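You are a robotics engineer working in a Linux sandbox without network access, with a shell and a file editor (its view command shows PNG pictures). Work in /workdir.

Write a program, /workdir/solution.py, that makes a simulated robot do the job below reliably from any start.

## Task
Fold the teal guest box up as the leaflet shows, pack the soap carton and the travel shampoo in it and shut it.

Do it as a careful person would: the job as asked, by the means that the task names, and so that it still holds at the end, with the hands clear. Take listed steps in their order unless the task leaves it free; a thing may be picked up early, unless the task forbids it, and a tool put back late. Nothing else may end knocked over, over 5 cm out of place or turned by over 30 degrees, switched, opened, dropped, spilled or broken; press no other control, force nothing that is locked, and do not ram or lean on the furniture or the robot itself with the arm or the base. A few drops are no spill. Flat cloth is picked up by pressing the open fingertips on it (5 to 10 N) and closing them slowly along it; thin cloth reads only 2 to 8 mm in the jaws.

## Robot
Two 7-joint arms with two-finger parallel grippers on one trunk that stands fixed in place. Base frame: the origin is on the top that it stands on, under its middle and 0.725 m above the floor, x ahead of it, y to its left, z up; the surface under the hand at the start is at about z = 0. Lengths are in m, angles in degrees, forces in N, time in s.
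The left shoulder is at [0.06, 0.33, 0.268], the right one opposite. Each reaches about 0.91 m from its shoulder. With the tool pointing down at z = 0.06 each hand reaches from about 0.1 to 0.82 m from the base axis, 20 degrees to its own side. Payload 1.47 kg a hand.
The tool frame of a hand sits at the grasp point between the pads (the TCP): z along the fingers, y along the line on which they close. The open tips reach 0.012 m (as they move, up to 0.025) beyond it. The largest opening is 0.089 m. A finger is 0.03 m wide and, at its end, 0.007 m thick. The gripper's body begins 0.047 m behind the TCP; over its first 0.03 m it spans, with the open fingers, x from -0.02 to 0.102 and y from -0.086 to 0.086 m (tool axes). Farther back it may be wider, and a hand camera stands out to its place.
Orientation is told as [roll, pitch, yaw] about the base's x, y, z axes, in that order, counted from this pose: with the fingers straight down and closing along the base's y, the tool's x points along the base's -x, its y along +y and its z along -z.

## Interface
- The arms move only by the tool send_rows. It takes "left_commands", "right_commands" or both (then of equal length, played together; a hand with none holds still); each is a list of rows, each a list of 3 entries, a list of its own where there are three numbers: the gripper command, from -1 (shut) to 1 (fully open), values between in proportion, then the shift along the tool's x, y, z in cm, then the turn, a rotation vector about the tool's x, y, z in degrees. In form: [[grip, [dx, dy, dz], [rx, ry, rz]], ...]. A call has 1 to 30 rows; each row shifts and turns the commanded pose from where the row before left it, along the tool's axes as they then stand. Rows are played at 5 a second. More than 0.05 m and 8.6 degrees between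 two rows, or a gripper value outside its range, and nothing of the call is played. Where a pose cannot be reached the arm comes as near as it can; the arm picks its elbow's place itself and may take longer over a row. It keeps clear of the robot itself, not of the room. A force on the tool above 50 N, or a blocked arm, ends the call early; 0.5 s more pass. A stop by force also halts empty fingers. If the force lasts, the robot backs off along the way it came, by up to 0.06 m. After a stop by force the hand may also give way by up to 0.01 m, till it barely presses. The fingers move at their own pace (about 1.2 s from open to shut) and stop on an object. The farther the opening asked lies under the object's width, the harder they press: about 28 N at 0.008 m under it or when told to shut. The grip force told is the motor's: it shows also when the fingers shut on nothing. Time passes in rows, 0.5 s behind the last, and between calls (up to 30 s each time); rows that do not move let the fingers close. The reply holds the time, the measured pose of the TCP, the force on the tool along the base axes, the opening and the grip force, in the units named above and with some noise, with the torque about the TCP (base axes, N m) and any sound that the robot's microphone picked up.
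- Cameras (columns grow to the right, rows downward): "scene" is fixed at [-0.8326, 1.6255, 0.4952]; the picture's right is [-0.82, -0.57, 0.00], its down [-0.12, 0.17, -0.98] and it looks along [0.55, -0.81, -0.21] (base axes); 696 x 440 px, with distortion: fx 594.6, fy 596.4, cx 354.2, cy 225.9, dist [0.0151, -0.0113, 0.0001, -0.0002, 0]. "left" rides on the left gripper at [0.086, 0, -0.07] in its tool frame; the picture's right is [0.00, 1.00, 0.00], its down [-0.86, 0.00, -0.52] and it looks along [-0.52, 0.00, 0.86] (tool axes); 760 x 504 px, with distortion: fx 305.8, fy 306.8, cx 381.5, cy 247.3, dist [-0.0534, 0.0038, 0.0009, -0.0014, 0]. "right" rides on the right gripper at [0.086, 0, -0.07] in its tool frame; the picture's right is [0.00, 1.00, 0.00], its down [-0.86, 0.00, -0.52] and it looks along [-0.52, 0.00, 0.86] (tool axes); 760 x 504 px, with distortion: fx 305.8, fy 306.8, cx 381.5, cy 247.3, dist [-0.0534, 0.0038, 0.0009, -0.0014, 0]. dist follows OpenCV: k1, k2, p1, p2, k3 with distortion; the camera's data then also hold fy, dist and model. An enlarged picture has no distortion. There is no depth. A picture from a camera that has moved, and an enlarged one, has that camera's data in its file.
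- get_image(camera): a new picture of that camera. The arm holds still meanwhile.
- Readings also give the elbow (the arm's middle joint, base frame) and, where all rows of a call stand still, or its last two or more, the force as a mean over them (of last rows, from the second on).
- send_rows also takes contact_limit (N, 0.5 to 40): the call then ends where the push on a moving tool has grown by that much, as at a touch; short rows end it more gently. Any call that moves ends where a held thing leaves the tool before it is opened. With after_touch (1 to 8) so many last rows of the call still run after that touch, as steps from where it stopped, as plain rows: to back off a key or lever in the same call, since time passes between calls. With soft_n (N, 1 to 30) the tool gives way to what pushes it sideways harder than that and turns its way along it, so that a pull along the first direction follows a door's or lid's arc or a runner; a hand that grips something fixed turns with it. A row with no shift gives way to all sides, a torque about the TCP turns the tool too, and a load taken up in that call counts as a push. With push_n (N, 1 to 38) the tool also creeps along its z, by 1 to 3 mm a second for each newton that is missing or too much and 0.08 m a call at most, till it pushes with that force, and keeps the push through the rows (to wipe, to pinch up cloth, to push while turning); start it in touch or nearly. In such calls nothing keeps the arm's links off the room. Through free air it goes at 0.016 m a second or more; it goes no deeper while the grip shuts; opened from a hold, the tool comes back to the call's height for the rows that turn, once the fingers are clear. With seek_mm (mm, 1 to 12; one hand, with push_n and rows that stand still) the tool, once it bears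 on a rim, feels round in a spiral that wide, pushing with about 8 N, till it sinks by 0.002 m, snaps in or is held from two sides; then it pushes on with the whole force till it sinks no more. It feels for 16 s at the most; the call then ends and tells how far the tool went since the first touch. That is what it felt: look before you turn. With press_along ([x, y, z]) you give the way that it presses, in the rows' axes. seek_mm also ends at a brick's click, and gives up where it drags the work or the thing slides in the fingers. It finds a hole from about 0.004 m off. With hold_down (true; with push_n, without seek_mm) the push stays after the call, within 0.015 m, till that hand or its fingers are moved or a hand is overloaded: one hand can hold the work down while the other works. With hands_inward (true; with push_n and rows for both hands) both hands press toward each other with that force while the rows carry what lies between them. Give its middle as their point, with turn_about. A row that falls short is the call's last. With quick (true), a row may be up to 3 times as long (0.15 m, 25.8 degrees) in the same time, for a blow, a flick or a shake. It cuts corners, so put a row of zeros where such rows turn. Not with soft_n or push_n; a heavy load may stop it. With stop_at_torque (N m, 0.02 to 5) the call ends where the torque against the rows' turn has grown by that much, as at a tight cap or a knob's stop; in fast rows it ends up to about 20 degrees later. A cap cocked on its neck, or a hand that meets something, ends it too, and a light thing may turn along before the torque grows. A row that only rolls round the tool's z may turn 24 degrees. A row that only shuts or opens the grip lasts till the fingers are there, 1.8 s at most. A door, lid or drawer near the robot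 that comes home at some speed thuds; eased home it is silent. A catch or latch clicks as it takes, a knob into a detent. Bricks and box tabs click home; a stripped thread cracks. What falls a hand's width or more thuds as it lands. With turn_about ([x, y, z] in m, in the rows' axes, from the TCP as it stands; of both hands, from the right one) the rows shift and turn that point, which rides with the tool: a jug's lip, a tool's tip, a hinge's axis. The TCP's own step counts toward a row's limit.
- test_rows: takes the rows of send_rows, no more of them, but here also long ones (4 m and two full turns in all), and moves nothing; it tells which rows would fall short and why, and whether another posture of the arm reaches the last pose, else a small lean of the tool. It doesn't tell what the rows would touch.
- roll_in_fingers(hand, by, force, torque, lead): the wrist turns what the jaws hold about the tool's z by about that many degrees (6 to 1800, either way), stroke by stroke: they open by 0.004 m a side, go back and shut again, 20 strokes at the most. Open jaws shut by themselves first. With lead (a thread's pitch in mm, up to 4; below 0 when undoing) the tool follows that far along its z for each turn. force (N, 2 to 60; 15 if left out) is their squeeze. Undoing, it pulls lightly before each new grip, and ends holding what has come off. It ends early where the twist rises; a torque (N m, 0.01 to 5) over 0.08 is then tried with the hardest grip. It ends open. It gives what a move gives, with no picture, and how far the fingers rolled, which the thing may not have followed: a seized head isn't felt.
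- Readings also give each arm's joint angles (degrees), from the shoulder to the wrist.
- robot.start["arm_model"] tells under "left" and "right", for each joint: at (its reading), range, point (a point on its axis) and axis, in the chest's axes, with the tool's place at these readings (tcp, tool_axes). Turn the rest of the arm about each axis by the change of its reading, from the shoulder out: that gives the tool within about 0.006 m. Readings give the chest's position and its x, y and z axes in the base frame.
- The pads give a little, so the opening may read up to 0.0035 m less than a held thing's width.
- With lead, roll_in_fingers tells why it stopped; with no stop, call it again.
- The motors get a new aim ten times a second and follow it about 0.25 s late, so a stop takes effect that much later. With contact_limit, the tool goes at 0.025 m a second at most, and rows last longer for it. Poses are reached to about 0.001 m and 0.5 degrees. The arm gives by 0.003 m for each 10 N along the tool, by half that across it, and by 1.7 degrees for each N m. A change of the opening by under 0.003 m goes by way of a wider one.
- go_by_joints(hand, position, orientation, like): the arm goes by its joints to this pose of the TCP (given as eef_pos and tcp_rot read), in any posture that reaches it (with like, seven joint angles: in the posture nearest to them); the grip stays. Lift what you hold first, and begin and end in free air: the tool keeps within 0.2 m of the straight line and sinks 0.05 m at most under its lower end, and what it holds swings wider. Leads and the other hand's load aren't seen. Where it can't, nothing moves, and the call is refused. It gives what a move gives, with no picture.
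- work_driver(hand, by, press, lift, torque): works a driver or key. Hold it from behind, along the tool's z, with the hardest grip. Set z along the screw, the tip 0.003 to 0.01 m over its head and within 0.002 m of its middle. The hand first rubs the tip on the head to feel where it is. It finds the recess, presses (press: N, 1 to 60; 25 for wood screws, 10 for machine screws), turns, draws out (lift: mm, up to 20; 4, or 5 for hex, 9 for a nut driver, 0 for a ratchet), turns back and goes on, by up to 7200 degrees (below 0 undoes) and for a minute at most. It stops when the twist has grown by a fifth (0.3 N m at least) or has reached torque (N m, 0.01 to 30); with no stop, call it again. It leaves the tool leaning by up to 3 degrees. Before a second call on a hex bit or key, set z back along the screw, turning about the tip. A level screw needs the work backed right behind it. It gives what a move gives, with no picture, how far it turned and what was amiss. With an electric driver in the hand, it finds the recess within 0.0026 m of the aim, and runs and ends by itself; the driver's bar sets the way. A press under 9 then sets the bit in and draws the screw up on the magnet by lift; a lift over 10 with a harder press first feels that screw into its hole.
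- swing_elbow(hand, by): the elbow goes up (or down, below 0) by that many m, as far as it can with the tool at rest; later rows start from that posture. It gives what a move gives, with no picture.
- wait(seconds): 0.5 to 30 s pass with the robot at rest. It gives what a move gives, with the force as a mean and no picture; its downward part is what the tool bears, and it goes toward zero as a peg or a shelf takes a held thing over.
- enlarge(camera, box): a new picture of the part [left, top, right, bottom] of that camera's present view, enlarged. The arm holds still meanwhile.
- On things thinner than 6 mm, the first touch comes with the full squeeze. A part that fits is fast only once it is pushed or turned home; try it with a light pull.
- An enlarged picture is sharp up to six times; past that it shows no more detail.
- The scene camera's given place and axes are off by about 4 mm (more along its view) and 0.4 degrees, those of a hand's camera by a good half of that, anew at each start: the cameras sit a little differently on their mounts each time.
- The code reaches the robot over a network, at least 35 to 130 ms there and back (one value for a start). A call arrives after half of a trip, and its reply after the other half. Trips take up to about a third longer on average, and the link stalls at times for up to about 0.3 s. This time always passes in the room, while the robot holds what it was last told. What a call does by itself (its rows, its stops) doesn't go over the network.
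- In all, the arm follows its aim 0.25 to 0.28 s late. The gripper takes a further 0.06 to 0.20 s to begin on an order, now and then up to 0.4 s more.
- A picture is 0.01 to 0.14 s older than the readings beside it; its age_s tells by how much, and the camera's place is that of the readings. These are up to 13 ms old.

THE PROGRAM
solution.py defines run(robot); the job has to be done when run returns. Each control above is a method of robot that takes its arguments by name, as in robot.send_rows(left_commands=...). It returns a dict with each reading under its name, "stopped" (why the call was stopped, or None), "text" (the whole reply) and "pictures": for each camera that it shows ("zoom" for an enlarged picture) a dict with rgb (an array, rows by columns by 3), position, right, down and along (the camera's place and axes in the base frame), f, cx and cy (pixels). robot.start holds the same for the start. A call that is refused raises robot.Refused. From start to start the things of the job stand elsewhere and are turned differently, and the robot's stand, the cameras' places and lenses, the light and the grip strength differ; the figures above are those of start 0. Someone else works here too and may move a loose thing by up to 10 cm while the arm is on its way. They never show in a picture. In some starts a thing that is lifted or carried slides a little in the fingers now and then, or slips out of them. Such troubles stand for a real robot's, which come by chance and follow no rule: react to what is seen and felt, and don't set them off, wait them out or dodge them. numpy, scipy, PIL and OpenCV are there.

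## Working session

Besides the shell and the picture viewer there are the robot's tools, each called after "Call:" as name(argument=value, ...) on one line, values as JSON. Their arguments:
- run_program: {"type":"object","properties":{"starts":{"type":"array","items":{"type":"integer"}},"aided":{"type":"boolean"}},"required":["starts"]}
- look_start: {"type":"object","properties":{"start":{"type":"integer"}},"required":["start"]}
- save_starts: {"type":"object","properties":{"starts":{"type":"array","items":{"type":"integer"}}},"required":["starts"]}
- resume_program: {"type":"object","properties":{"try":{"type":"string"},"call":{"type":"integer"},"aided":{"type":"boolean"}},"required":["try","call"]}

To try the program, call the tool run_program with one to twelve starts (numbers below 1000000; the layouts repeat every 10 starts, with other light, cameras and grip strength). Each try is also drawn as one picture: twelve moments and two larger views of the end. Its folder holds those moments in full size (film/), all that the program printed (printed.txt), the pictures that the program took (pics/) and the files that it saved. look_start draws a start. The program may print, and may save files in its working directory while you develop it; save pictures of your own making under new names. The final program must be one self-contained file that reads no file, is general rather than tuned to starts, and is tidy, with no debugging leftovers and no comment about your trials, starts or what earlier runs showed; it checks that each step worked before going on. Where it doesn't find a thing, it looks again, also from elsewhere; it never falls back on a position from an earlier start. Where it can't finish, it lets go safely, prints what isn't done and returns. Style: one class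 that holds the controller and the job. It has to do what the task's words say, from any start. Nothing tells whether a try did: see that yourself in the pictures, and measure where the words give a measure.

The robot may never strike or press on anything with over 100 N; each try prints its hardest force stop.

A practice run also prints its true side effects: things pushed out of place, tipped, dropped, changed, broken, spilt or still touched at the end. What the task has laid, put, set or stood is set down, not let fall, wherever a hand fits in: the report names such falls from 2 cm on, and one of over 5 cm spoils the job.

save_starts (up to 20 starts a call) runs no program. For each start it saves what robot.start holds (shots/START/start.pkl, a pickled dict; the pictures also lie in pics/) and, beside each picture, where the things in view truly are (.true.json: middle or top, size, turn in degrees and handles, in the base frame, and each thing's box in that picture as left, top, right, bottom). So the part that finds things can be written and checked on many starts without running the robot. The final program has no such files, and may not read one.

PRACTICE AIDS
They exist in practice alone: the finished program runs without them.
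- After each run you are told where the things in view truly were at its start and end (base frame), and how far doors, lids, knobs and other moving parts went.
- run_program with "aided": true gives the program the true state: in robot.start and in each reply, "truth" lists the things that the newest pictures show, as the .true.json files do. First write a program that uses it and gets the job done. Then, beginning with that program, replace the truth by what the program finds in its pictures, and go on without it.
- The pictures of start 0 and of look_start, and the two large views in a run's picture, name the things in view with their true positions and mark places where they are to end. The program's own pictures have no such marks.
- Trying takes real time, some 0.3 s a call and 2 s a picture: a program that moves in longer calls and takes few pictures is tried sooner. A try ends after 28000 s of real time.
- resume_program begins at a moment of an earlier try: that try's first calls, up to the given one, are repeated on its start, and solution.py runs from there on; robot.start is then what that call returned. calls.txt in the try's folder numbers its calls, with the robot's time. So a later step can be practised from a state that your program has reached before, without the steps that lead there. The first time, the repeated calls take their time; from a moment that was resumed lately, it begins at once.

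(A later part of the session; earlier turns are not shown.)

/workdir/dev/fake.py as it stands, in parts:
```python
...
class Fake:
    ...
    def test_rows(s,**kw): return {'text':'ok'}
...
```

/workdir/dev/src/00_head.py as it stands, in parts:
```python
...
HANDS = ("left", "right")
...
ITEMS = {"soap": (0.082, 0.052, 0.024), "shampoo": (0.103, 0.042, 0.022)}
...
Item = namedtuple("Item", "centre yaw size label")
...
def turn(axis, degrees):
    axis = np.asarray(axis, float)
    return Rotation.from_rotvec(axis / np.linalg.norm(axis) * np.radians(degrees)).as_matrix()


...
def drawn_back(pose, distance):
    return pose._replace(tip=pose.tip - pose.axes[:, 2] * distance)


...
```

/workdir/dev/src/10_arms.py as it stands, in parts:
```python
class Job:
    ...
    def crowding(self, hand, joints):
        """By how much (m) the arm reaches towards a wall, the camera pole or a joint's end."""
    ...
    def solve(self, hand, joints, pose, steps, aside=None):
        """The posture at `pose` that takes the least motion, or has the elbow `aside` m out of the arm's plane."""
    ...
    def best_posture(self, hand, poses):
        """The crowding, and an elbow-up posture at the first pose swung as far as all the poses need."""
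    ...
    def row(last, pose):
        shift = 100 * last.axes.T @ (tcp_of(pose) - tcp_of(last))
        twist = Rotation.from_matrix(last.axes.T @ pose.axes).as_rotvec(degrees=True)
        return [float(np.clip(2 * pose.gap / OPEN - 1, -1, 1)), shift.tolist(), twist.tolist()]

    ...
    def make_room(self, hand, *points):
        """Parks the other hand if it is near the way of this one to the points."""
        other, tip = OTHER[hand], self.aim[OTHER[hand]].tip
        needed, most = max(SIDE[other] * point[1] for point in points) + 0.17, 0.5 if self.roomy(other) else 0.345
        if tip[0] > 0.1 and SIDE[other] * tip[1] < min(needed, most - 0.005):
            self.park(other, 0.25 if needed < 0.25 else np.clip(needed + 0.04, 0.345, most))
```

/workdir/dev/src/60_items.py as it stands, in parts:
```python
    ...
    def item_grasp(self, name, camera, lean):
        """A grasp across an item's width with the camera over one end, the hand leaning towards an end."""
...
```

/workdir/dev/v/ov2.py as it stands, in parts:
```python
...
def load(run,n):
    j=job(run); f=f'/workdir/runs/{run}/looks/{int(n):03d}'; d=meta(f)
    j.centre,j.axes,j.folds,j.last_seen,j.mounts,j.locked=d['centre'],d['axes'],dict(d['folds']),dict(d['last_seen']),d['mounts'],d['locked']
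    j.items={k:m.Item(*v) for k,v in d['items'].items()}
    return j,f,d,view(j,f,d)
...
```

View /workdir/runs/052_start2074/film.png

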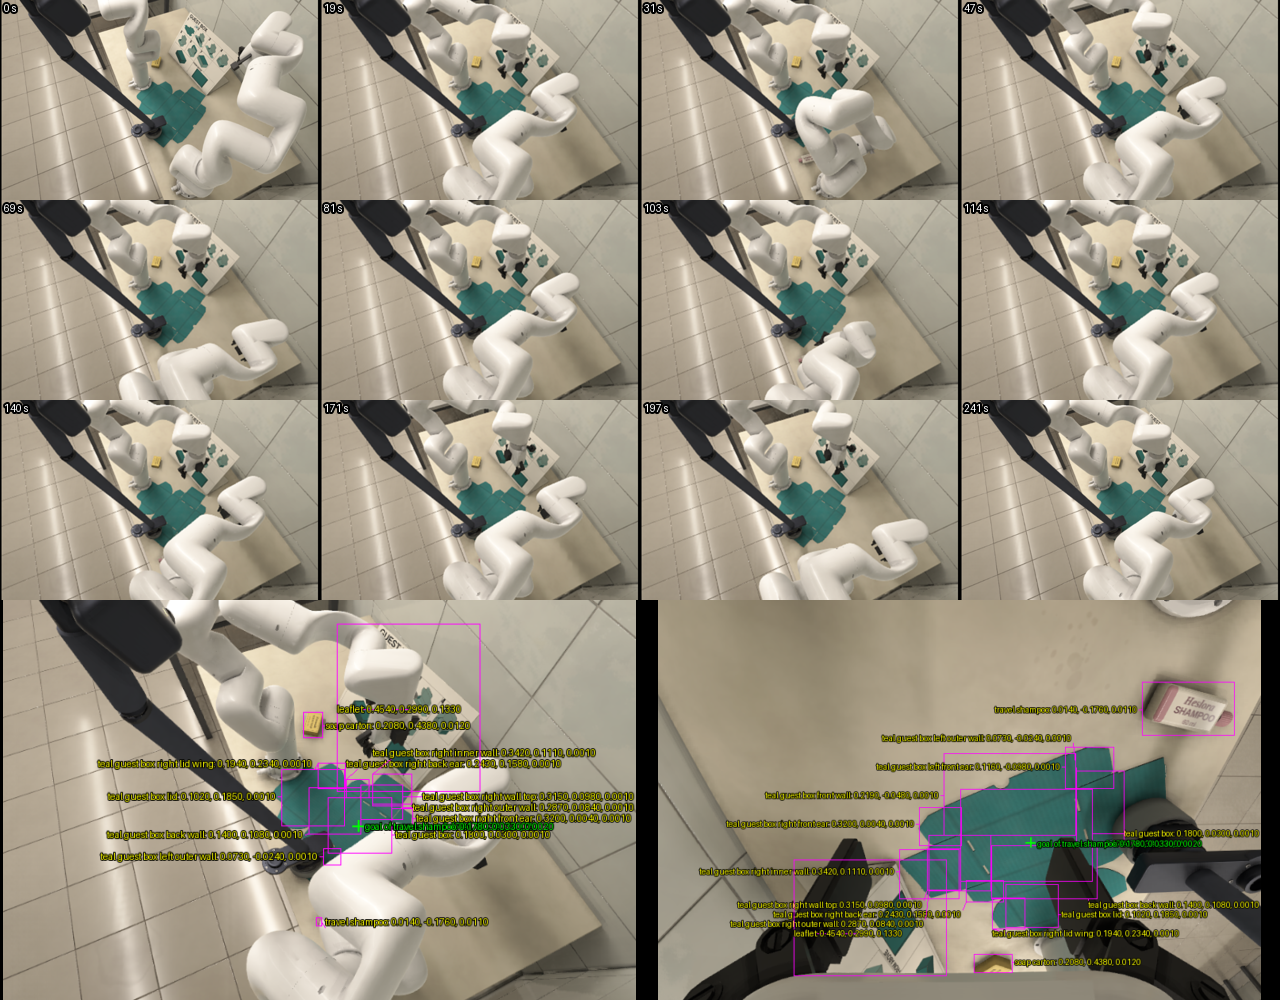

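```bash
cd /workdir; python3 - <<'EOF'
import cv2, numpy as np
d='runs/052_start2074/pics/'
ims=[]
for n in ['015_right','026_right','041_right','049_right','128_right','144_right']:
    im=cv2.resize(cv2.imread(d+n+'.png'),(507,336)); cv2.putText(im,n,(3,14),0,0.5,(0,0,255),1); ims.append(im)
cv2.imwrite('/tmp/sheet_2074.png',np.vstack([np.hstack(ims[:3]),np.hstack(ims[3:])]))
EOF
for n in 026_right 128_right; do cat runs/052_start2074/pics/$n.json | cut -c1-200; echo; done; ls -d runs/*_start*4 | tr '\n' ' '; cat dev/fake.py | head -70; ls shots | tr '\n' ' '
```

```text
{"position": [0.1932, -0.2256, 0.1874], "right": [0.1792, 0.9838, 0.0027], "down": [0.9183, -0.1664, -0.3594], "along": [-0.3531, 0.0669, -0.9332], "f": 305.8, "cx": 381.5, "cy": 247.3, "fy": 306.8, "

{"position": [0.2115, -0.2088, 0.0844], "right": [-0.1626, -0.9867, 0.0025], "down": [-0.289, 0.0499, 0.9561], "along": [-0.9435, 0.1548, -0.2932], "f": 305.8, "cx": 381.5, "cy": 247.3, "fy": 306.8, "

runs/015_start4 runs/034_start4 runs/036_start4 runs/037_start4 runs/038_start4 runs/039_start4 runs/040_start4 runs/041_start104 runs/043_start204 runs/044_start304 runs/046_start404 runs/047_start4 runs/048_start504 runs/048_start514 runs/049_start604 runs/049_start614 runs/050_start704 runs/050_start714 runs/051_start1004 runs/052_start2074 """Kinematic stand-in: runs solution.py on predictions only; reports crowding, hand clearance."""
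import pickle,sys,types,os,json,glob,time,numpy as np
from scipy.spatial.transform import Rotation as Rot
def truth(start):
    seen={}
    for f in glob.glob(f'/workdir/shots/{start}/pics/*.true.json'):
        d=json.load(open(f))
        for t in d.get('things',d): seen[t['name']]=t
    seen.setdefault('travel shampoo',dict(centre=[0.084,-0.207,0.011],yaw=169.))
    return seen
# hand outline boxes in tool frame from the shut tip: (x0,x1,y,z0,z1)
def hand_points(pose,m):
    g=pose.gap/2; t=m.tcp_of(pose); P=[]
    for x0,x1,y,z0,z1 in ((-15,15,1000*g+12,-17,20),(-15,15,52+760*g,-52,-37),(-21,21,50,-90,-52),(-37,37,45,-150,-90),(75,110,25,-102,-62),(-58,-35,22,-122,-75),(-43,43,43,-290,-150)):
        for x in np.linspace(x0,x1,4):
            for yy in np.linspace(-y,y,6):
                for z in np.linspace(z0,z1,3 if z1-z0<70 else 7):
                    k=min(1,y/np.hypot(x,yy)) if z1<=-90 and x0==-x1 else 1; P.append((x*k,yy*k,z))
    return t+np.array(P)/1000@pose.axes.T
class Fake:
    Refused=type('Refused',(Exception,),{})
    def __init__(s,start,m):
        s.start=pickle.load(open(f'/workdir/shots/{start}/start.pkl','rb')); s.m=m; s.t=0; s.k=None; s.notes={}
        s.k=m.Job(s); s.q={h:s.k.joints(h) for h in m.HANDS}; s.p={h:s.k.measured(h) for h in m.HANDS}; s.w={h:s.p[h].gap for h in m.HANDS}
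    def where(s):
        f=sys._getframe(); n=[]
        while f:
            if f.f_code.co_filename=='solution.py' and f.f_code.co_name not in('play','move','g','run','once','repeat','<lambda>','<listcomp>','crease_till_it_stays','crease_once','step','by_joints','confirm'): n.append(f.f_code.co_name)
            f=f.f_back
        return '<'.join(n[:3])
    def note(s,k,v):
        k=(s.where(),k); s.notes[k]=max(s.notes.get(k,-9),v)
    def check(s,h):
        g=getattr(s,'job',None) and s.job.held
        if g and g.hand==h:
            it=s.job.items[g.name]; c=s.p[h].tip+s.p[h].axes@g.grasp.axes.T@(it.centre-g.grasp.tip)
            s.far[-1][1]=max(s.far[-1][1],c[0]); s.far[-1][2]=max(s.far[-1][2],c[2]); s.far[-1][3]=max(s.far[-1][3],(s.m.SIDE[h]*s.m.hand_outline(s.p[h])[:,1]).max()-s.job.room[h]); s.far[-1][0]=g.name+' '+h[0]+str(g.lean)
        elif getattr(s,'job',None) and not g and s.far[-1][0]: s.far.append(['',0,0,-1])
        c=s.k.crowding(h,s.q[h])
        if c.max()>0.008: s.note(f'{h[0]} crowd{c.argmax()}',c.max())
        e=np.linalg.norm(s.k.chain(h,s.q[h])[0]-s.m.tcp_of(s.p[h]))
        if e>0.004: s.note(f'{h[0]} miss',e)
        if np.linalg.norm(s.p['left'].tip-s.p['right'].tip)<0.3:
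            from scipy.spatial import cKDTree
            d=cKDTree(hand_points(s.p['left'],s.m)).query(hand_points(s.p['right'],s.m))[0].min()
            if d<0.016: s.note('hands -dist',-d)
    def reply(s,stopped=None):
        r=dict(s.start); r['stopped']=stopped; r['text']='heard: click, click' if s.where().startswith('press_rim<press_home') else ''; r['clock']=s.t
        for h in s.m.HANDS:
            r[h+'_eef_pos']=s.m.tcp_of(s.p[h]); r[h+'_tcp_rot']=Rot.from_matrix(s.p[h].axes@s.m.tool(-s.m.X).T).as_euler('xyz',degrees=True)
            w=s.p[h].gap; r[h+'_gripper_width']=0.002 if w<0.001 else w+0.008 if abs(w-0.042)<1e-6 or abs(w-0.032)<1e-6 else w
            r[h+'_joint angles']=s.q[h]; r[h+'_ft_force']=np.zeros(3)
        if s.where().startswith(('hold_down','press_on')):
            for h in s.m.HANDS: r[h+'_ft_force']=np.array([0,0,16.])
        if 'press_against' in s.where():
            f=sys._getframe()
            while f.f_code.co_name!='press_against': f=f.f_back
            if f.f_locals['gone']>0.006: r[f.f_locals['hand']+'_ft_force']=-7*f.f_locals['direction']
        return r
    def send_rows(s,**kw):
        n=max(len(kw.get(h+'_commands',[])) for h in s.m.HANDS); assert 1<=n<=30
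        for i in range(n):
            for h in s.m.HANDS:
                if h+'_commands' in kw:
                    g,d,r=kw[h+'_commands'][i]; assert np.linalg.norm(d)<=5 and np.linalg.norm(r)<=8.6,(d,r,s.where())
                    p=s.p[h]; tcp=s.m.tcp_of(p)+p.axes@np.array(d)/100; ax=p.axes@Rot.from_rotvec(r,degrees=True).as_matrix(); gap=(g+1)/2*s.m.OPEN
                    s.p[h]=s.m.Pose(tcp+ax[:,2]*s.m.finger_length(gap),ax,gap); s.q[h]=s.k.solve(h,s.q[h],s.p[h],3); s.check(h)
        s.t+=0.2*n+0.65; return s.reply()
    def swing_elbow(s,hand,by):
        s.q[hand]=s.k.best_posture(hand,[s.p[hand],s.m.lifted(s.p[hand],0.1)])[1]; s.t+=2; return s.reply()
0 1 100 109 110 111 112 113 114 115 116 118 119 120 121 122 123 124 129 137 139 149 2 3 4 400 401 403 404 405 407 408 415 417 425 427 437 5 6 7 8 9 
```

View /tmp/sheet_2074.png

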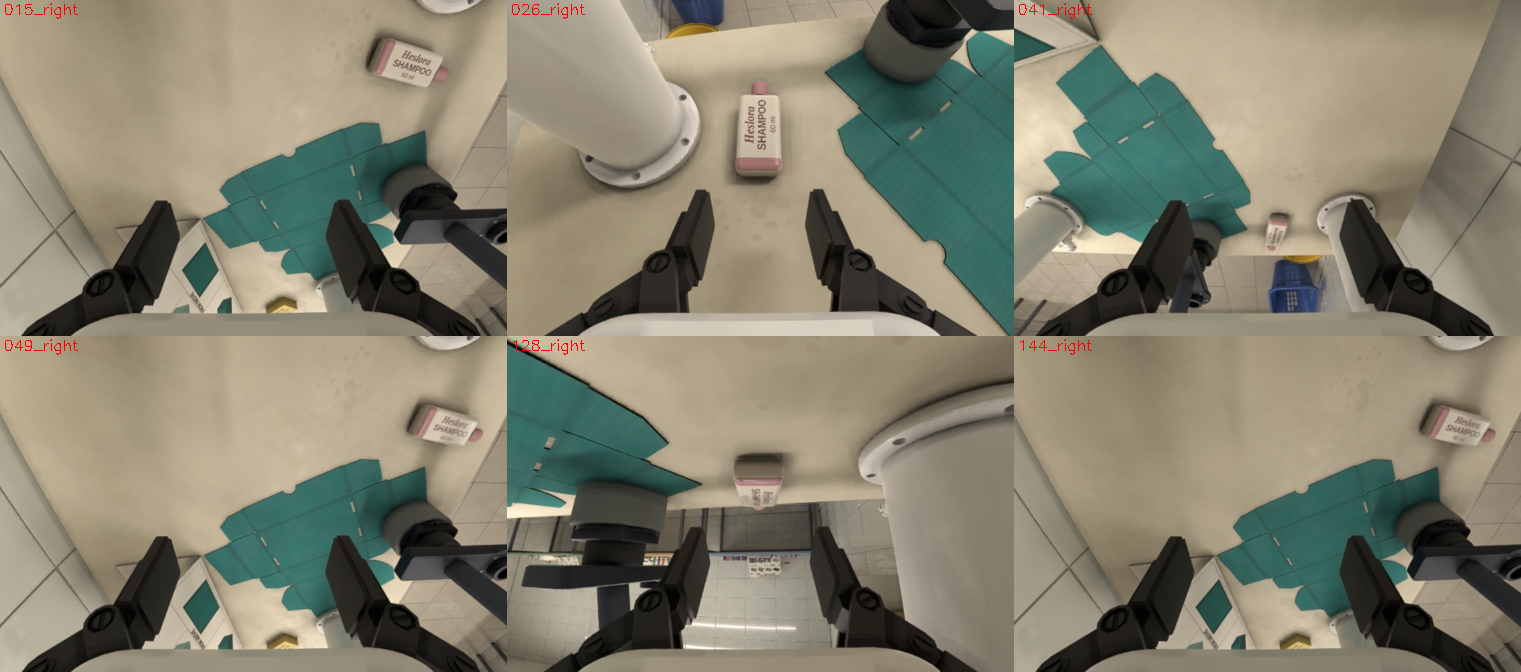

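```bash
cd /workdir; cat > dev/p_gap.py <<'EOF'
import os, re, sys, traceback
PEEK = set()
def run(robot):
    j = Job(robot)
    print({h: np.round(j.arm_model[h]['range']).tolist() for h in HANDS}['right'])
    j.room = {'left': 0.73, 'right': 0.43}
    j.centre, j.axes = np.array([0.18, 0.03, 0]), turn(Z, 27)
    j.items['shampoo'] = Item(np.array([0.014, -0.176, 0.011]), 170.0, ITEMS['shampoo'], 1)
    for hand in HANDS[::-1]:
        j.make_room(hand, np.array([0.2, -0.2, 0]))
        for camera in (1, -1):
            for lean in (0, -15, -30, -42, -52, -62):
                g = j.item_grasp('shampoo', camera, lean); poses = [drawn_back(g, 0.08), g]
                bc = min(map(j.body_clearance, poses)); cr, q = j.best_posture(hand, poses)
                q2 = j.solve(hand, q, g, 6); k = max((j.crowding(hand, x).max(), j.crowding(hand, x).argmax()) for x in (q, q2))[1]
                t = robot.test_rows(**{hand + '_commands': [j.row(j.aim[hand], g)]})['text']
                t = ' '.join(l for l in t.splitlines() if 'short' in l or 'posture' in l or 'lean' in l)
                print(hand[0], camera, lean, 'wrist', drawn_back(g, .25).tip.round(2), f'body {bc:.3f} crowd{k} {cr:.3f}', q2.round().astype(int), '|', t[:330])
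EOF
python3 dev/build.py dev/p_gap.py; grep -n "dbg" dev/src/00_head.py dev/src/10_arms.py | head
```

```text
2104 lines
dev/src/10_arms.py:20:        self.dbg_init()  #dbg
dev/src/10_arms.py:159:            self.dbg_row(paths, options)  #dbg
dev/src/10_arms.py:248:            self.log('   <refused', hand, pose.tip, str(__import__('sys').exc_info()[1])[:200])  #dbg
dev/src/10_arms.py:251:        self.dbg_row({hand: [pose]}, {"joints": posture.round()})  #dbg
dev/src/10_arms.py:277:        self.log('   <route', hand, [round(float(route[0]), 3) for route in routes])  #dbg
dev/src/10_arms.py:313:        self.log('   <test', hand, pose.tip.round(3), text[:260])  #dbg
```

Call:
resume_program(try="052_start2074", call=32, aided=true)

```text
start 2074: the program ran to its end; ended at 51 s after 25 calls; force stops 0; side effects: none; picture: runs/053_start2074/film.png
truly, at the start (base frame, m): teal guest box middle [0.18, 0.03, 0.001], turned 27.0 degrees; soap carton middle [0.208, 0.438, 0.012], turned -126.0 degrees; teal guest box inside top [0.178, 0.033, 0.002], turned 27.0 degrees; teal guest box right front ear middle [0.32, 0.004, 0.001], turned to -0.0 degrees (shut 90.0, open 0.0); teal guest box right inner wall middle [0.342, 0.111, 0.001], turned to 0.0 degrees (shut 90.0, open 0.0); teal guest box right wall top middle [0.315, 0.098, 0.001], turned to 0.0 degrees (shut 90.0, open 0.0); teal guest box right outer wall middle [0.287, 0.084, 0.001], turned to -0.0 degrees (shut 90.0, open 0.0); leaflet middle [0.454, 0.299, 0.133], turned -80.0 degrees; teal guest box front wall middle [0.219, -0.048, 0.001], turned to 0.0 degrees (shut 90.0, open 0.0); teal guest box right back ear middle [0.243, 0.158, 0.001], turned to 0.0 degrees (shut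 90.0, open 0.0)
truly, at the end (base frame, m): teal guest box middle [0.18, 0.03, 0.001], turned 27.0 degrees; soap carton middle [0.208, 0.438, 0.012], turned -126.0 degrees; teal guest box inside top [0.178, 0.033, 0.002], turned 27.0 degrees; travel shampoo middle [0.014, -0.176, 0.011], turned 170.0 degrees; teal guest box right back ear middle [0.243, 0.158, 0.001], turned to 0.0 degrees (shut 90.0, open 0.0); teal guest box right wall top middle [0.315, 0.098, 0.001], turned to 0.0 degrees (shut 90.0, open 0.0); teal guest box right inner wall middle [0.342, 0.111, 0.001], turned to 0.0 degrees (shut 90.0, open 0.0); teal guest box right outer wall middle [0.287, 0.084, 0.001], turned to -0.0 degrees (shut 90.0, open 0.0); leaflet middle [0.454, 0.299, 0.133], turned -80.0 degrees; teal guest box right lid wing middle [0.194, 0.234, 0.001], turned to 0.0 degrees (shut 90.0, open 0.0); teal guest box right front ear middle [0.32, 0.004, 0.001], turned to -0.0 degrees (shut 90.0, open 0.0); teal guest box back wall middle [0.14, 0.108, 0.001], turned to -0.0 degrees (shut 90.0, open 0.0); teal guest box lid middle [0.102, 0.185, 0.001], turned to -0.0 degrees (shut 90.0, open 0.0); teal guest box left front ear middle [0.116, -0.098, 0.001], turned to -0.0 degrees (shut 90.0, open 0.0); teal guest box front wall middle [0.219, -0.048, 0.001], turned to 0.0 degrees (shut 90.0, open 0.0); teal guest box tuck flap middle [0.064, 0.259, 0.001], turned to -0.0 degrees (shut 90.0, open 0.0)
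truly, parts that move: teal guest box right front ear turns from 90 (shut) to 0 (open) degrees: -0 at the start, -0 to -0 on the way, -0 at the end; teal guest box right inner wall turns from 90 (shut) to 0 (open) degrees: 0 at the start, 0 to 0 on the way, 0 at the end; teal guest box right wall top turns from 90 (shut) to 0 (open) degrees: 0 at the start, 0 to 0 on the way, 0 at the end; teal guest box right outer wall turns from 90 (shut) to 0 (open) degrees: -0 at the start, -0 to -0 on the way, -0 at the end; teal guest box front wall turns from 90 (shut) to 0 (open) degrees: 0 at the start, 0 to 0 on the way, 0 at the end; teal guest box right back ear turns from 90 (shut) to 0 (open) degrees: 0 at the start, 0 to 0 on the way, 0 at the end; teal guest box left front ear turns from 90 (shut) to 0 (open) degrees: -0 at the start, -0 to -0 on the way, -0 at the end; teal guest box left outer wall turns from 90 (shut) to 0 (open) degrees: -0 at the start, -0 to -0 on the way, -0 at the end
 body; short by 0.075 m and 27.0 degrees; no clear posture reaches the last pose from here; it does with the tool turned by [-9.0, 2.0, 12.0] degrees about the base axes)
l 1 -62 wrist [ 0.26 -0.22  0.13] body -0.010 crowd9 -0.026 [  68   51    2   89   48   85 -146] | left hand would fall short: row 1 (row 1: the arm would meet the other arm; short by 0.1 m and 36.0 degrees; no clear posture reaches the last pose from here; it does with the tool turned by [-7.0, 1.0, 13.0] degrees about the base axes)
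l -1 0 wrist [ 0.01 -0.18  0.26] body 0.004 crowd9 -0.017 [ 68  28  28 119 -21  37 100] | left hand would fall short: row 1 (row 1: the arm would meet the other arm; short by 0.049 m and 1.0 degrees; no clear posture reaches the last pose from here; it does with the tool turned by [-3.0, -15.0, 0.0] degrees about the base axes)
l -1 -15 wrist [ 0.08 -0.19  0.25] body -0.013 crowd6 -0.020 [ 88  27   2 117  22  41  63] | left hand would fall short: row 1 (row 1: the arm would meet the other arm; short by 0.042 m and 1.0 degrees; no clear posture reaches the last pose from here; it does with the tool turned by [-12.0, -9.0, 3.0] degrees about the base axes)
l -1 -30 wrist [ 0.16 -0.2   0.23] body -0.014 crowd9 -0.026 [ 79  32   2 109  34  54  47] | left hand would fall short: row 1 (row 1: the arm would meet the robot's body; short by 0.015 m and 1.0 degrees; no clear posture reaches the last pose from here; it does with the tool turned by [-11.0, -9.0, 5.0] degrees about the base axes)
l -1 -42 wrist [ 0.2  -0.21  0.2 ] body -0.012 crowd9 -0.026 [ 75  38   2 103  41  65  40] | left hand would fall short: row 1 (row 1: the arm would meet the robot's body; short by 0.017 m and 1.0 degrees; no clear posture reaches the last pose from here; it does with the tool turned by [-10.0, -9.0, 7.0] degrees about the base axes)
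l -1 -52 wrist [ 0.23 -0.21  0.17] body -0.010 crowd9 -0.026 [71 44  2 96 45 75 37] | left hand would fall short: row 1 (row 1: the arm would meet the robot's body; short by 0.015 m and 2.0 degrees; no clear posture reaches the last pose from here; it does with the tool turned by [-8.0, -9.0, 8.0] degrees about the base axes)
l -1 -62 wrist [ 0.26 -0.22  0.13] body -0.010 crowd9 -0.026 [68 51  2 89 48 85 34] | left hand would fall short: row 1 (row 1: the arm would meet the robot's body; short by 0.012 m and 2.0 degrees; no clear posture reaches the last pose from here; it does with the tool turned by [-7.0, -10.0, 9.0] degrees about the base axes)
```

```bash
cd /workdir; sed 's/hand would fall short: row 1 (row 1://; s/no clear posture reaches the last pose from here/NO/; s/degrees about the base axes//; s/it does with the tool turned by/ok if/; s/the arm would meet/meets/; s/  */ /g' runs/053_start2074/printed.txt | head -20 | cut -c1-220; python3 - <<'EOF'
import pickle,numpy as np
s=pickle.load(open('/workdir/shots/4/start.pkl','rb'))
m=s['arm_model']['right']
for k in ('range','point','axis','at'): print(k,np.round(m[k],3).tolist())
EOF
```

```text
[[-175.0, 175.0], [-116.0, 118.0], [-175.0, 175.0], [-3.0, 181.0], [-175.0, 175.0], [-95.0, 178.0], [-175.0, 175.0]]
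r 1 0 wrist [ 0.01 -0.18 0.26] body 0.004 crowd0 1.211 [113 -49 -22 190 -26 40 -51] | right joint 2, 4 at its end (1 is at the shoulder); short by 0.061 m and 29.0 degrees; another posture of the arm reaches the last pos
r 1 -15 wrist [ 0.08 -0.19 0.25] body -0.013 crowd0 1.218 [ 78 -56 40 192 65 52 -115] | right joint 2, 4 at its end (1 is at the shoulder); short by 0.108 m and 51.0 degrees; NO; ok if [-14.0, 2.0, 4.0] )
r 1 -30 wrist [ 0.16 -0.2 0.23] body -0.014 crowd8 1.059 [ 23 -48 55 184 73 73 -159] | right meets the robot's body; short by 0.062 m and 31.0 degrees; NO; ok if [-13.0, 2.0, 8.0] )
r 1 -42 wrist [ 0.2 -0.21 0.2 ] body -0.012 crowd8 0.049 [ -7 -31 64 177 66 74 -175] | right meets the robot's body; short by 0.04 m and 20.0 degrees; NO; ok if [-11.0, 2.0, 10.0] )
r 1 -52 wrist [ 0.23 -0.21 0.17] body -0.010 crowd8 0.035 [-45 -18 89 170 57 73 178] | right meets the robot's body; short by 0.04 m and 20.0 degrees; NO; ok if [-9.0, 2.0, 12.0] )
r 1 -62 wrist [ 0.26 -0.22 0.13] body -0.010 crowd8 0.026 [110 40 -68 161 62 94 163] | right meets the robot's body; short by 0.042 m and 21.0 degrees; NO; ok if [-7.0, 1.0, 13.0] )
r -1 0 wrist [ 0.01 -0.18 0.26] body 0.004 crowd0 1.211 [113 -49 -22 190 -26 40 129] | right joint 2, 4 at its end (1 is at the shoulder); short by 0.068 m and 2.0 degrees; another posture of the arm reaches the last pos
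r -1 -15 wrist [ 0.08 -0.19 0.25] body -0.013 crowd0 1.218 [ 78 -56 40 192 65 52 65] | right joint 2, 4 at its end (1 is at the shoulder); short by 0.073 m and 3.0 degrees; NO; ok if [-3.0, -15.0, 0.0] )
r -1 -30 wrist [ 0.16 -0.2 0.23] body -0.014 crowd8 1.059 [ 23 -48 55 184 73 73 21] | right meets the robot's body; short by 0.033 m and 3.0 degrees; NO; ok if [-11.0, -9.0, 5.0] )
r -1 -42 wrist [ 0.2 -0.21 0.2 ] body -0.012 crowd8 0.049 [ -7 -31 64 177 66 74 5] | right meets the robot's body; short by 0.035 m and 5.0 degrees; NO; ok if [-10.0, -9.0, 7.0] )
r -1 -52 wrist [ 0.23 -0.21 0.17] body -0.010 crowd8 0.035 [-45 -18 89 170 57 73 -2] | right meets the robot's body; short by 0.033 m and 5.0 degrees; NO; ok if [-8.0, -9.0, 8.0] )
r -1 -62 wrist [ 0.26 -0.22 0.13] body -0.010 crowd8 0.026 [110 40 -68 161 62 94 -17] | right meets the robot's body; short by 0.027 m and 5.0 degrees; NO; ok if [-7.0, -10.0, 9.0] )
l 1 0 wrist [ 0.01 -0.18 0.26] body 0.004 crowd9 -0.017 [ 68 28 28 119 -21 37 -80] | left joint 7 at its end (1 is at the shoulder); short by 0.098 m and 35.0 degrees; NO; ok if [-15.0, 3.0, 0.0] )
l 1 -15 wrist [ 0.08 -0.19 0.25] body -0.013 crowd6 -0.020 [ 88 27 2 117 22 41 -117] | left meets the robot's body; short by 0.111 m and 38.0 degrees; NO; ok if [-14.0, 2.0, 4.0] )
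l 1 -30 wrist [ 0.16 -0.2 0.23] body -0.014 crowd9 -0.026 [ 79 32 2 109 34 54 -133] | left meets the robot's body; short by 0.093 m and 34.0 degrees; NO; ok if [-13.0, 2.0, 8.0] )
l 1 -42 wrist [ 0.2 -0.21 0.2 ] body -0.012 crowd9 -0.026 [ 75 38 2 103 41 65 -140] | left meets the robot's body; short by 0.077 m and 28.0 degrees; NO; ok if [-11.0, 2.0, 10.0] )
l 1 -52 wrist [ 0.23 -0.21 0.17] body -0.010 crowd9 -0.026 [ 71 44 2 96 45 75 -143] | left meets the robot's body; short by 0.075 m and 27.0 degrees; NO; ok if [-9.0, 2.0, 12.0] )
l 1 -62 wrist [ 0.26 -0.22 0.13] body -0.010 crowd9 -0.026 [ 68 51 2 89 48 85 -146] | left meets the other arm; short by 0.1 m and 36.0 degrees; NO; ok if [-7.0, 1.0, 13.0] )
l -1 0 wrist [ 0.01 -0.18 0.26] body 0.004 crowd9 -0.017 [ 68 28 28 119 -21 37 100] | left meets the other arm; short by 0.049 m and 1.0 degrees; NO; ok if [-3.0, -15.0, 0.0] )
range [[-175.0, 175.0], [-116.0, 118.0], [-175.0, 175.0], [-3.0, 181.0], [-175.0, 175.0], [-95.0, 178.0], [-175.0, 175.0]]
point [[0.06, -0.33, 0.0], [0.06, -0.33, 0.0], [0.07, -0.325, 0.293], [0.113, -0.295, 0.291], [0.397, -0.1, 0.22], [0.397, -0.1, 0.22], [0.459, -0.057, 0.123]]
axis [[0.0, 0.0, 1.0], [-0.483, 0.876, 0.0], [0.033, 0.018, 0.999], [-0.566, 0.825, 0.004], [0.751, 0.516, -0.412], [-0.567, 0.824, 0.0], [0.0, 0.0, -1.0]]
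at [28.9, 2.19, 5.54, 112.16, -0.23, 65.67, -145.47]
```

```bash
cd /workdir; sed -n '/def drag/,/def levering_hand/p' dev/src/40_flat.py; sed -n '/def colour_spots/,/def slid_in/p' dev/src/*.py | head -70; sed -n 70,140p dev/fake.py
```

```text
    def drag(self, shift):
        """One stroke with open fingertips pressed on the blank, which follows them only part of the way."""
        spots, plans = self.flat_spots(), []
        for share in (1.0, 0.7, 0.4):
            stroke = share * unit(shift) * min(np.linalg.norm(shift) / DRAG_FOLLOWS, 0.17)
            for hand in HANDS:
                axes = tool(SIDE[hand] * Y + X)
                stays_on = np.all([self.on_flat_card(spots + slip * stroke + across * axes[:, 1])
                                   for slip in (0, 1 - DRAG_FOLLOWS) for across in (-0.04, 0.04)], axis=0)
                ease = np.minimum(self.ease(hand, spots), self.ease(hand, spots + stroke))
                off_middle = np.linalg.norm(spots - self.at(0, 50), axis=1)
                merit = np.minimum(ease, 0.01) + 0.02 * share - 0.03 * off_middle + stays_on
                plans.append((merit.max(), hand, Pose(spots[merit.argmax()] + Z * 0.01, axes, OPEN), stroke))
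        _, hand, start, stroke = max(plans, key=lambda plan: plan[0])
        self.make_room(hand, start.tip, start.tip + stroke)
        self.travel(hand, lifted(start, 0.09), 0.08, then=[start, start._replace(tip=start.tip + stroke)])
        self.check_box(hand)
        self.move(hand, start)
        self.touch_down(hand)
        self.move(hand, self.shifted(hand, -Z * 0.005), self.shifted(hand, stroke - Z * 0.005), speed=0.025)
        self.centre = self.centre + DRAG_FOLLOWS * stroke
        self.rise(hand, 0.1)
        self.confirm(hand)

    def levering_hand(self, name):
    def colour_spots(self, views, name):
        """The places on the table over which the views show patches of an item's colour, largest first."""
        spots = []
        for view in views:
            mask = cv2.morphologyEx(np.uint8(view.colours[name] > 0.3), cv2.MORPH_OPEN, np.ones((3, 3)))
            _, _, stats, middles = cv2.connectedComponentsWithStats(mask)
            for area, ray in zip(stats[1:, cv2.CC_STAT_AREA], self.rays(view, middles[1:])):
                spot = view.place + ray * (0.015 - view.place[2]) / min(ray[2], -1e-6)
                if area > 12 and -0.08 < spot[0] < 0.5 and abs(spot[1]) < 0.9:
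                    spots.append((area, spot[:2]))
        return [spot for _, spot in sorted(spots, key=lambda spot: -spot[0])]

    def paleness(self, views, size, frame, centre):
        """How clearly (-1 to 1) the top of the shampoo's body is paler than what lies round it."""
        edge = [(x, side / 2, 0, side) for x in np.linspace(-0.45, 0.29, 8) for side in (-1, 1)]
        edge = np.array(edge + [(-0.485, y, -1, 0) for y in (-0.3, -0.1, 0.1, 0.3)])
        points = np.c_[edge[:, :2], np.full(len(edge), 0.5)] * size @ frame.T + centre
        outward = 0.003 * edge[:, 2:] @ frame[:, :2].T
        pixels = [np.float32([self.project(view, points + side * outward)[0] for side in (-1, 1)]) for view in views]
        inside, outside = np.hstack([cv2.remap(view.light, spots, None, cv2.INTER_LINEAR, borderValue=np.nan)
                                     for view, spots in zip(views, pixels)])
        steps = np.clip((inside - outside) / 0.15, -1, 1)
        return np.nansum(steps) / max(np.isfinite(steps).sum(), len(edge))

    def item_colour(self, views, name, size, label, frame, centre):
        parts = item_parts(name, size, label)
        return self.agreement(views, name, [(outline @ frame.T + centre, tint) for outline, tint in parts])

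    def fit_item(self, views, name, size, label, starts):
        """The best place for an item near the starts: how well the views bear it out, and the item."""
        def cover(place, views=views):
            frame, centre = turn(Z, place[2]), np.r_[place[:2], size[2] / 2]
            coloured = self.item_colour(views, name, size, label, frame, centre)
            if name == "soap" or coloured <= 0:
                return coloured
            return coloured * (1 + self.paleness(views, size, frame, centre))

        place = self.climb(cover, starts, [0.008, 0.008, 8], 4)[0]
        if name == "shampoo":       # its cap alone does not tell which way it lies
            cap = place[:2] + 0.415 * size[0] * np.array([cosd(place[2]), sind(place[2])])
            round_cap = [np.r_[cap - 0.415 * size[0] * np.array([cosd(yaw), sind(yaw)]), yaw] for yaw in range(0, 360, 4)]
            place = self.climb(cover, [place, max(round_cap, key=cover)], [0.003, 0.003, 3], 2)[0]
        place, merit = self.climb(cover, [place], [0.003, 0.003, 3])
        most = cover(place, [view._replace(colours={name: abs(view.colours[name])}) for view in views])
        self.log(f'   <item {name} {place.round(3)} {size[1]} {label} merit {merit:.0f} of {most:.0f}')  #dbg
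        return merit * (merit > 0.4 * most), Item(np.r_[place[:2], size[2] / 2], place[2], size, label)

    def find_item(self, views, name, share=1.0):
        """Notes where an item lies, on any face. False if the views do not show enough of it."""
        known, spots = self.items.get(name), self.colour_spots(views, name)[:5]
        if not spots:
            return False
        length, width, height = known.size if known else ITEMS[name]
        starts = [np.r_[spot - offset * length * np.array([cosd(yaw), sind(yaw)]), yaw] for spot in spots
                  for offset in ((0.42, -0.4) if name == "shampoo" else (0.1,)) for yaw in range(0, 360, 12)]
        guesses = [(1.0, (length, width, height), starts), (0.78, (length, height, width), starts)]
        if known:
            guesses.append((1.25, known.size, [np.r_[known.centre[:2], known.yaw]]))
        found = [(trust, *self.fit_item(views, name, size, label, starts))
                 for trust, size, starts in guesses for label in ((1, -1) if name == "shampoo" else (1,))]
        _, merit, item = max(found, key=lambda option: option[0] * option[1])
        if merit > share * ENOUGH_OF[name]:
            self.items[name] = item
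        return merit > share * ENOUGH_OF[name]

    def slid_in_fingers(self, view, name, cap):
        s.q[hand]=s.k.best_posture(hand,[s.p[hand],s.m.lifted(s.p[hand],0.1)])[1]; s.t+=2; return s.reply()
    def test_rows(s,**kw): return {'text':'ok'}
    def go_by_joints(s,hand,position,orientation,like):
        ax=Rot.from_euler('xyz',orientation,degrees=True).as_matrix()@s.m.tool(-s.m.X); gap=s.p[hand].gap; z0=s.p[hand].tip[2]
        goal=s.m.Pose(np.array(position)+ax[:,2]*s.m.finger_length(gap),ax,gap); q1=s.k.solve(hand,np.array(like),goal,6); q0=s.q[hand]
        for a in np.linspace(0,1,8)[1:]:
            s.q[hand]=q0+a*(q1-q0); t,f,_,_=s.k.chain(hand,s.q[hand]); s.p[hand]=s.m.Pose(t+f[:,2]*s.m.finger_length(gap),f,gap); s.check(hand)
            dip=min(z0,goal.tip[2])-s.p[hand].tip[2]
            if dip>0.012: s.note(hand[0]+' dip',dip)
        s.p[hand]=goal; s.t+=1+np.abs(q1-q0).max()/50; return s.reply()
def go(start):
    m=types.ModuleType('sol'); exec(compile(open('/workdir/solution.py').read(),'solution.py','exec'),m.__dict__); m.FAKE=True
    T=truth(start); J=m.Job; J.peek=lambda *a:None; J.view=lambda s,h:h; J.slid_in_fingers=lambda *a:0.0
    bad=[int(x) for x in os.environ.get('BAD','').split()]; count=[0]
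    def look(s,v):
        count[0]+=1; s.log('   look',count[0],r.where())
        if count[0] in bad: return False
        s.last_seen=dict(s.folds); return True
    def find_box(s,v):
        if s.centre is None: s.set_frame(T['teal guest box']['centre'],T['teal guest box']['yaw'])
        return True
    def find_item(s,v,k,share=1):
        t=T[dict(soap='soap carton',shampoo='travel shampoo')[k]]
        if k not in s.items: s.items[k]=m.Item(np.array(t['centre']),t['yaw'],m.ITEMS[k],1)
        return True
    J.look,J.find_box,J.find_item=look,find_box,find_item; J.cover=lambda *a:0; J.follow_box=lambda *a:(50,50)
    os.makedirs(f'/tmp/fake{start}',exist_ok=True); os.chdir(f'/tmp/fake{start}'); open('log.txt','w')
    r=Fake(start,m); j=m.Job(r); r.k.room=j.room; r.job=j; r.far=[['',0,0,-1]]; j.note=lambda *a:None; j.truth={}; t0=time.process_time()
    out=[]; log=j.log
    def mylog(*a):
        if 'DONE' in str(a[0]): out.append(f'{r.t:.0f}')
        log(*a)
    j.log=mylog
    if os.environ.get('LID'):
        j.survey(); j.unsure=False; j.set_frame((0.29,j.work_y),90); j.folds.update({k:90. for k in j.folds if k!='floor'}); j.folds.update({'front':84.,'back':84.,'lid':-39.,'tuck':0.,('wing',1):0.,('wing',-1):0.}); j.prepare_lid(); j.close_box()
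    else: j.do()
    print(f'== {start} t=',' '.join(out),'calls',j.robot.n,'looks',count[0],f'cpu {time.process_time()-t0:.0f}')
    print('  ',' '.join(l.strip() for l in open('log.txt') if '<carry' in l[:12] or '<pick' in l[:12]), 'drags',sum('touch_down<drag' in l for l in open('log.txt')))
    print('   over x/z/wall:',' | '.join(f'{a} {b:.3f} {c:.3f} {d:.3f}' for a,b,c,d in r.far if a))
    for (w,k),v in r.notes.items():
        if abs(v)>float(os.environ.get('TH',0.012)) or 'hands' in k: print('    ',w,k,f'{v:.3f}')
if __name__=='__main__':
    for a in sys.argv[1:]: go(int(a))
```

```bash
cd /workdir; for d in runs/04[6-9]_start* runs/050_start*; do awk '/<test/{t=$0; n++; if ($0 ~ /no clear posture/) bad++} /^\[.*pick/{ if(n){printf "%d/%d ", bad, n; n=0; bad=0} }' $d/log.txt | sed "s|^|${d#runs/} |"; echo; done | grep -v "^$" | tr '\n' ';' | cut -c1-2500
```

```text
046_start400 0/6 0/2 0/2 0/2 ;046_start401 0/6 0/2 0/2 0/2 0/2 0/2 0/2 0/2 ;046_start403 1/7 1/7 0/2 0/2 0/2 ;046_start404 15/28 14/28 15/28 14/28 16/28 ;046_start405 1/7 1/7 0/2 0/2 ;046_start407 0/2 0/2 0/2 0/6 0/2 ;046_start408 0/6 0/2 0/2 0/2 ;046_start415 1/7 1/7 0/2 0/2 0/2 ;046_start417 0/2 0/2 0/2 0/6 0/2 ;046_start425 1/7 1/7 0/2 0/2 ;046_start427 0/2 0/2 0/2 0/6 0/2 ;046_start437 0/2 0/2 0/6 0/2 ;048_start500 0/6 0/2 0/2 0/2 ;048_start501 0/6 0/2 0/2 ;048_start502 0/2 0/2 0/6 0/2 ;048_start503 1/11 1/13 0/2 0/2 ;048_start504 2/6 0/2 0/2 0/2 0/2 0/2 ;048_start505 0/2 0/2 0/2 0/2 0/2 ;048_start506 0/6 0/2 0/2 0/6 0/6 0/2 ;048_start507 0/2 0/2 0/6 0/2 ;048_start508 0/6 0/2 0/2 0/6 0/6 0/2 ;048_start509 0/2 0/2 0/2 ;048_start511 0/6 0/2 0/2 ;048_start514 2/6 0/2 0/2 0/2 0/2 0/2 ;049_start600 0/2 0/2 0/2 ;049_start601 0/6 0/2 0/2 ;049_start602 0/2 0/2 0/6 0/2 ;049_start603 1/11 1/13 0/2 0/2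 0/2 0/2 ;049_start604 2/6 0/2 0/4 0/4 0/4 0/4 0/4 ;049_start605 0/2 0/2 0/2 ;049_start606 0/6 0/2 0/6 0/2 ;049_start607 0/2 0/2 0/2 0/6 0/2 ;049_start608 0/6 0/2 0/2 0/2 ;049_start609 0/2 0/2 0/2 ;049_start614 2/6 0/2 0/2 0/2 0/2 ;049_start615 0/2 0/2 0/2 ;050_start700 0/2 0/2 0/2 ;050_start701 0/6 0/2 0/2 0/2 ;050_start702 0/2 0/2 0/2 0/6 0/2 ;050_start703 1/11 1/13 0/2 0/2 ;050_start704 2/6 0/6 0/2 0/2 0/2 0/2 ;050_start705 0/2 0/2 0/2 0/2 ;050_start706 0/6 0/2 0/6 0/2 ;050_start707 0/2 0/2 0/6 0/2 ;050_start708 0/6 0/2 0/2 0/2 ;050_start709 0/2 0/2 0/2 ;050_start710 0/6 0/2 0/2 ;050_start714 2/6 0/2 0/2 0/2 ;
```

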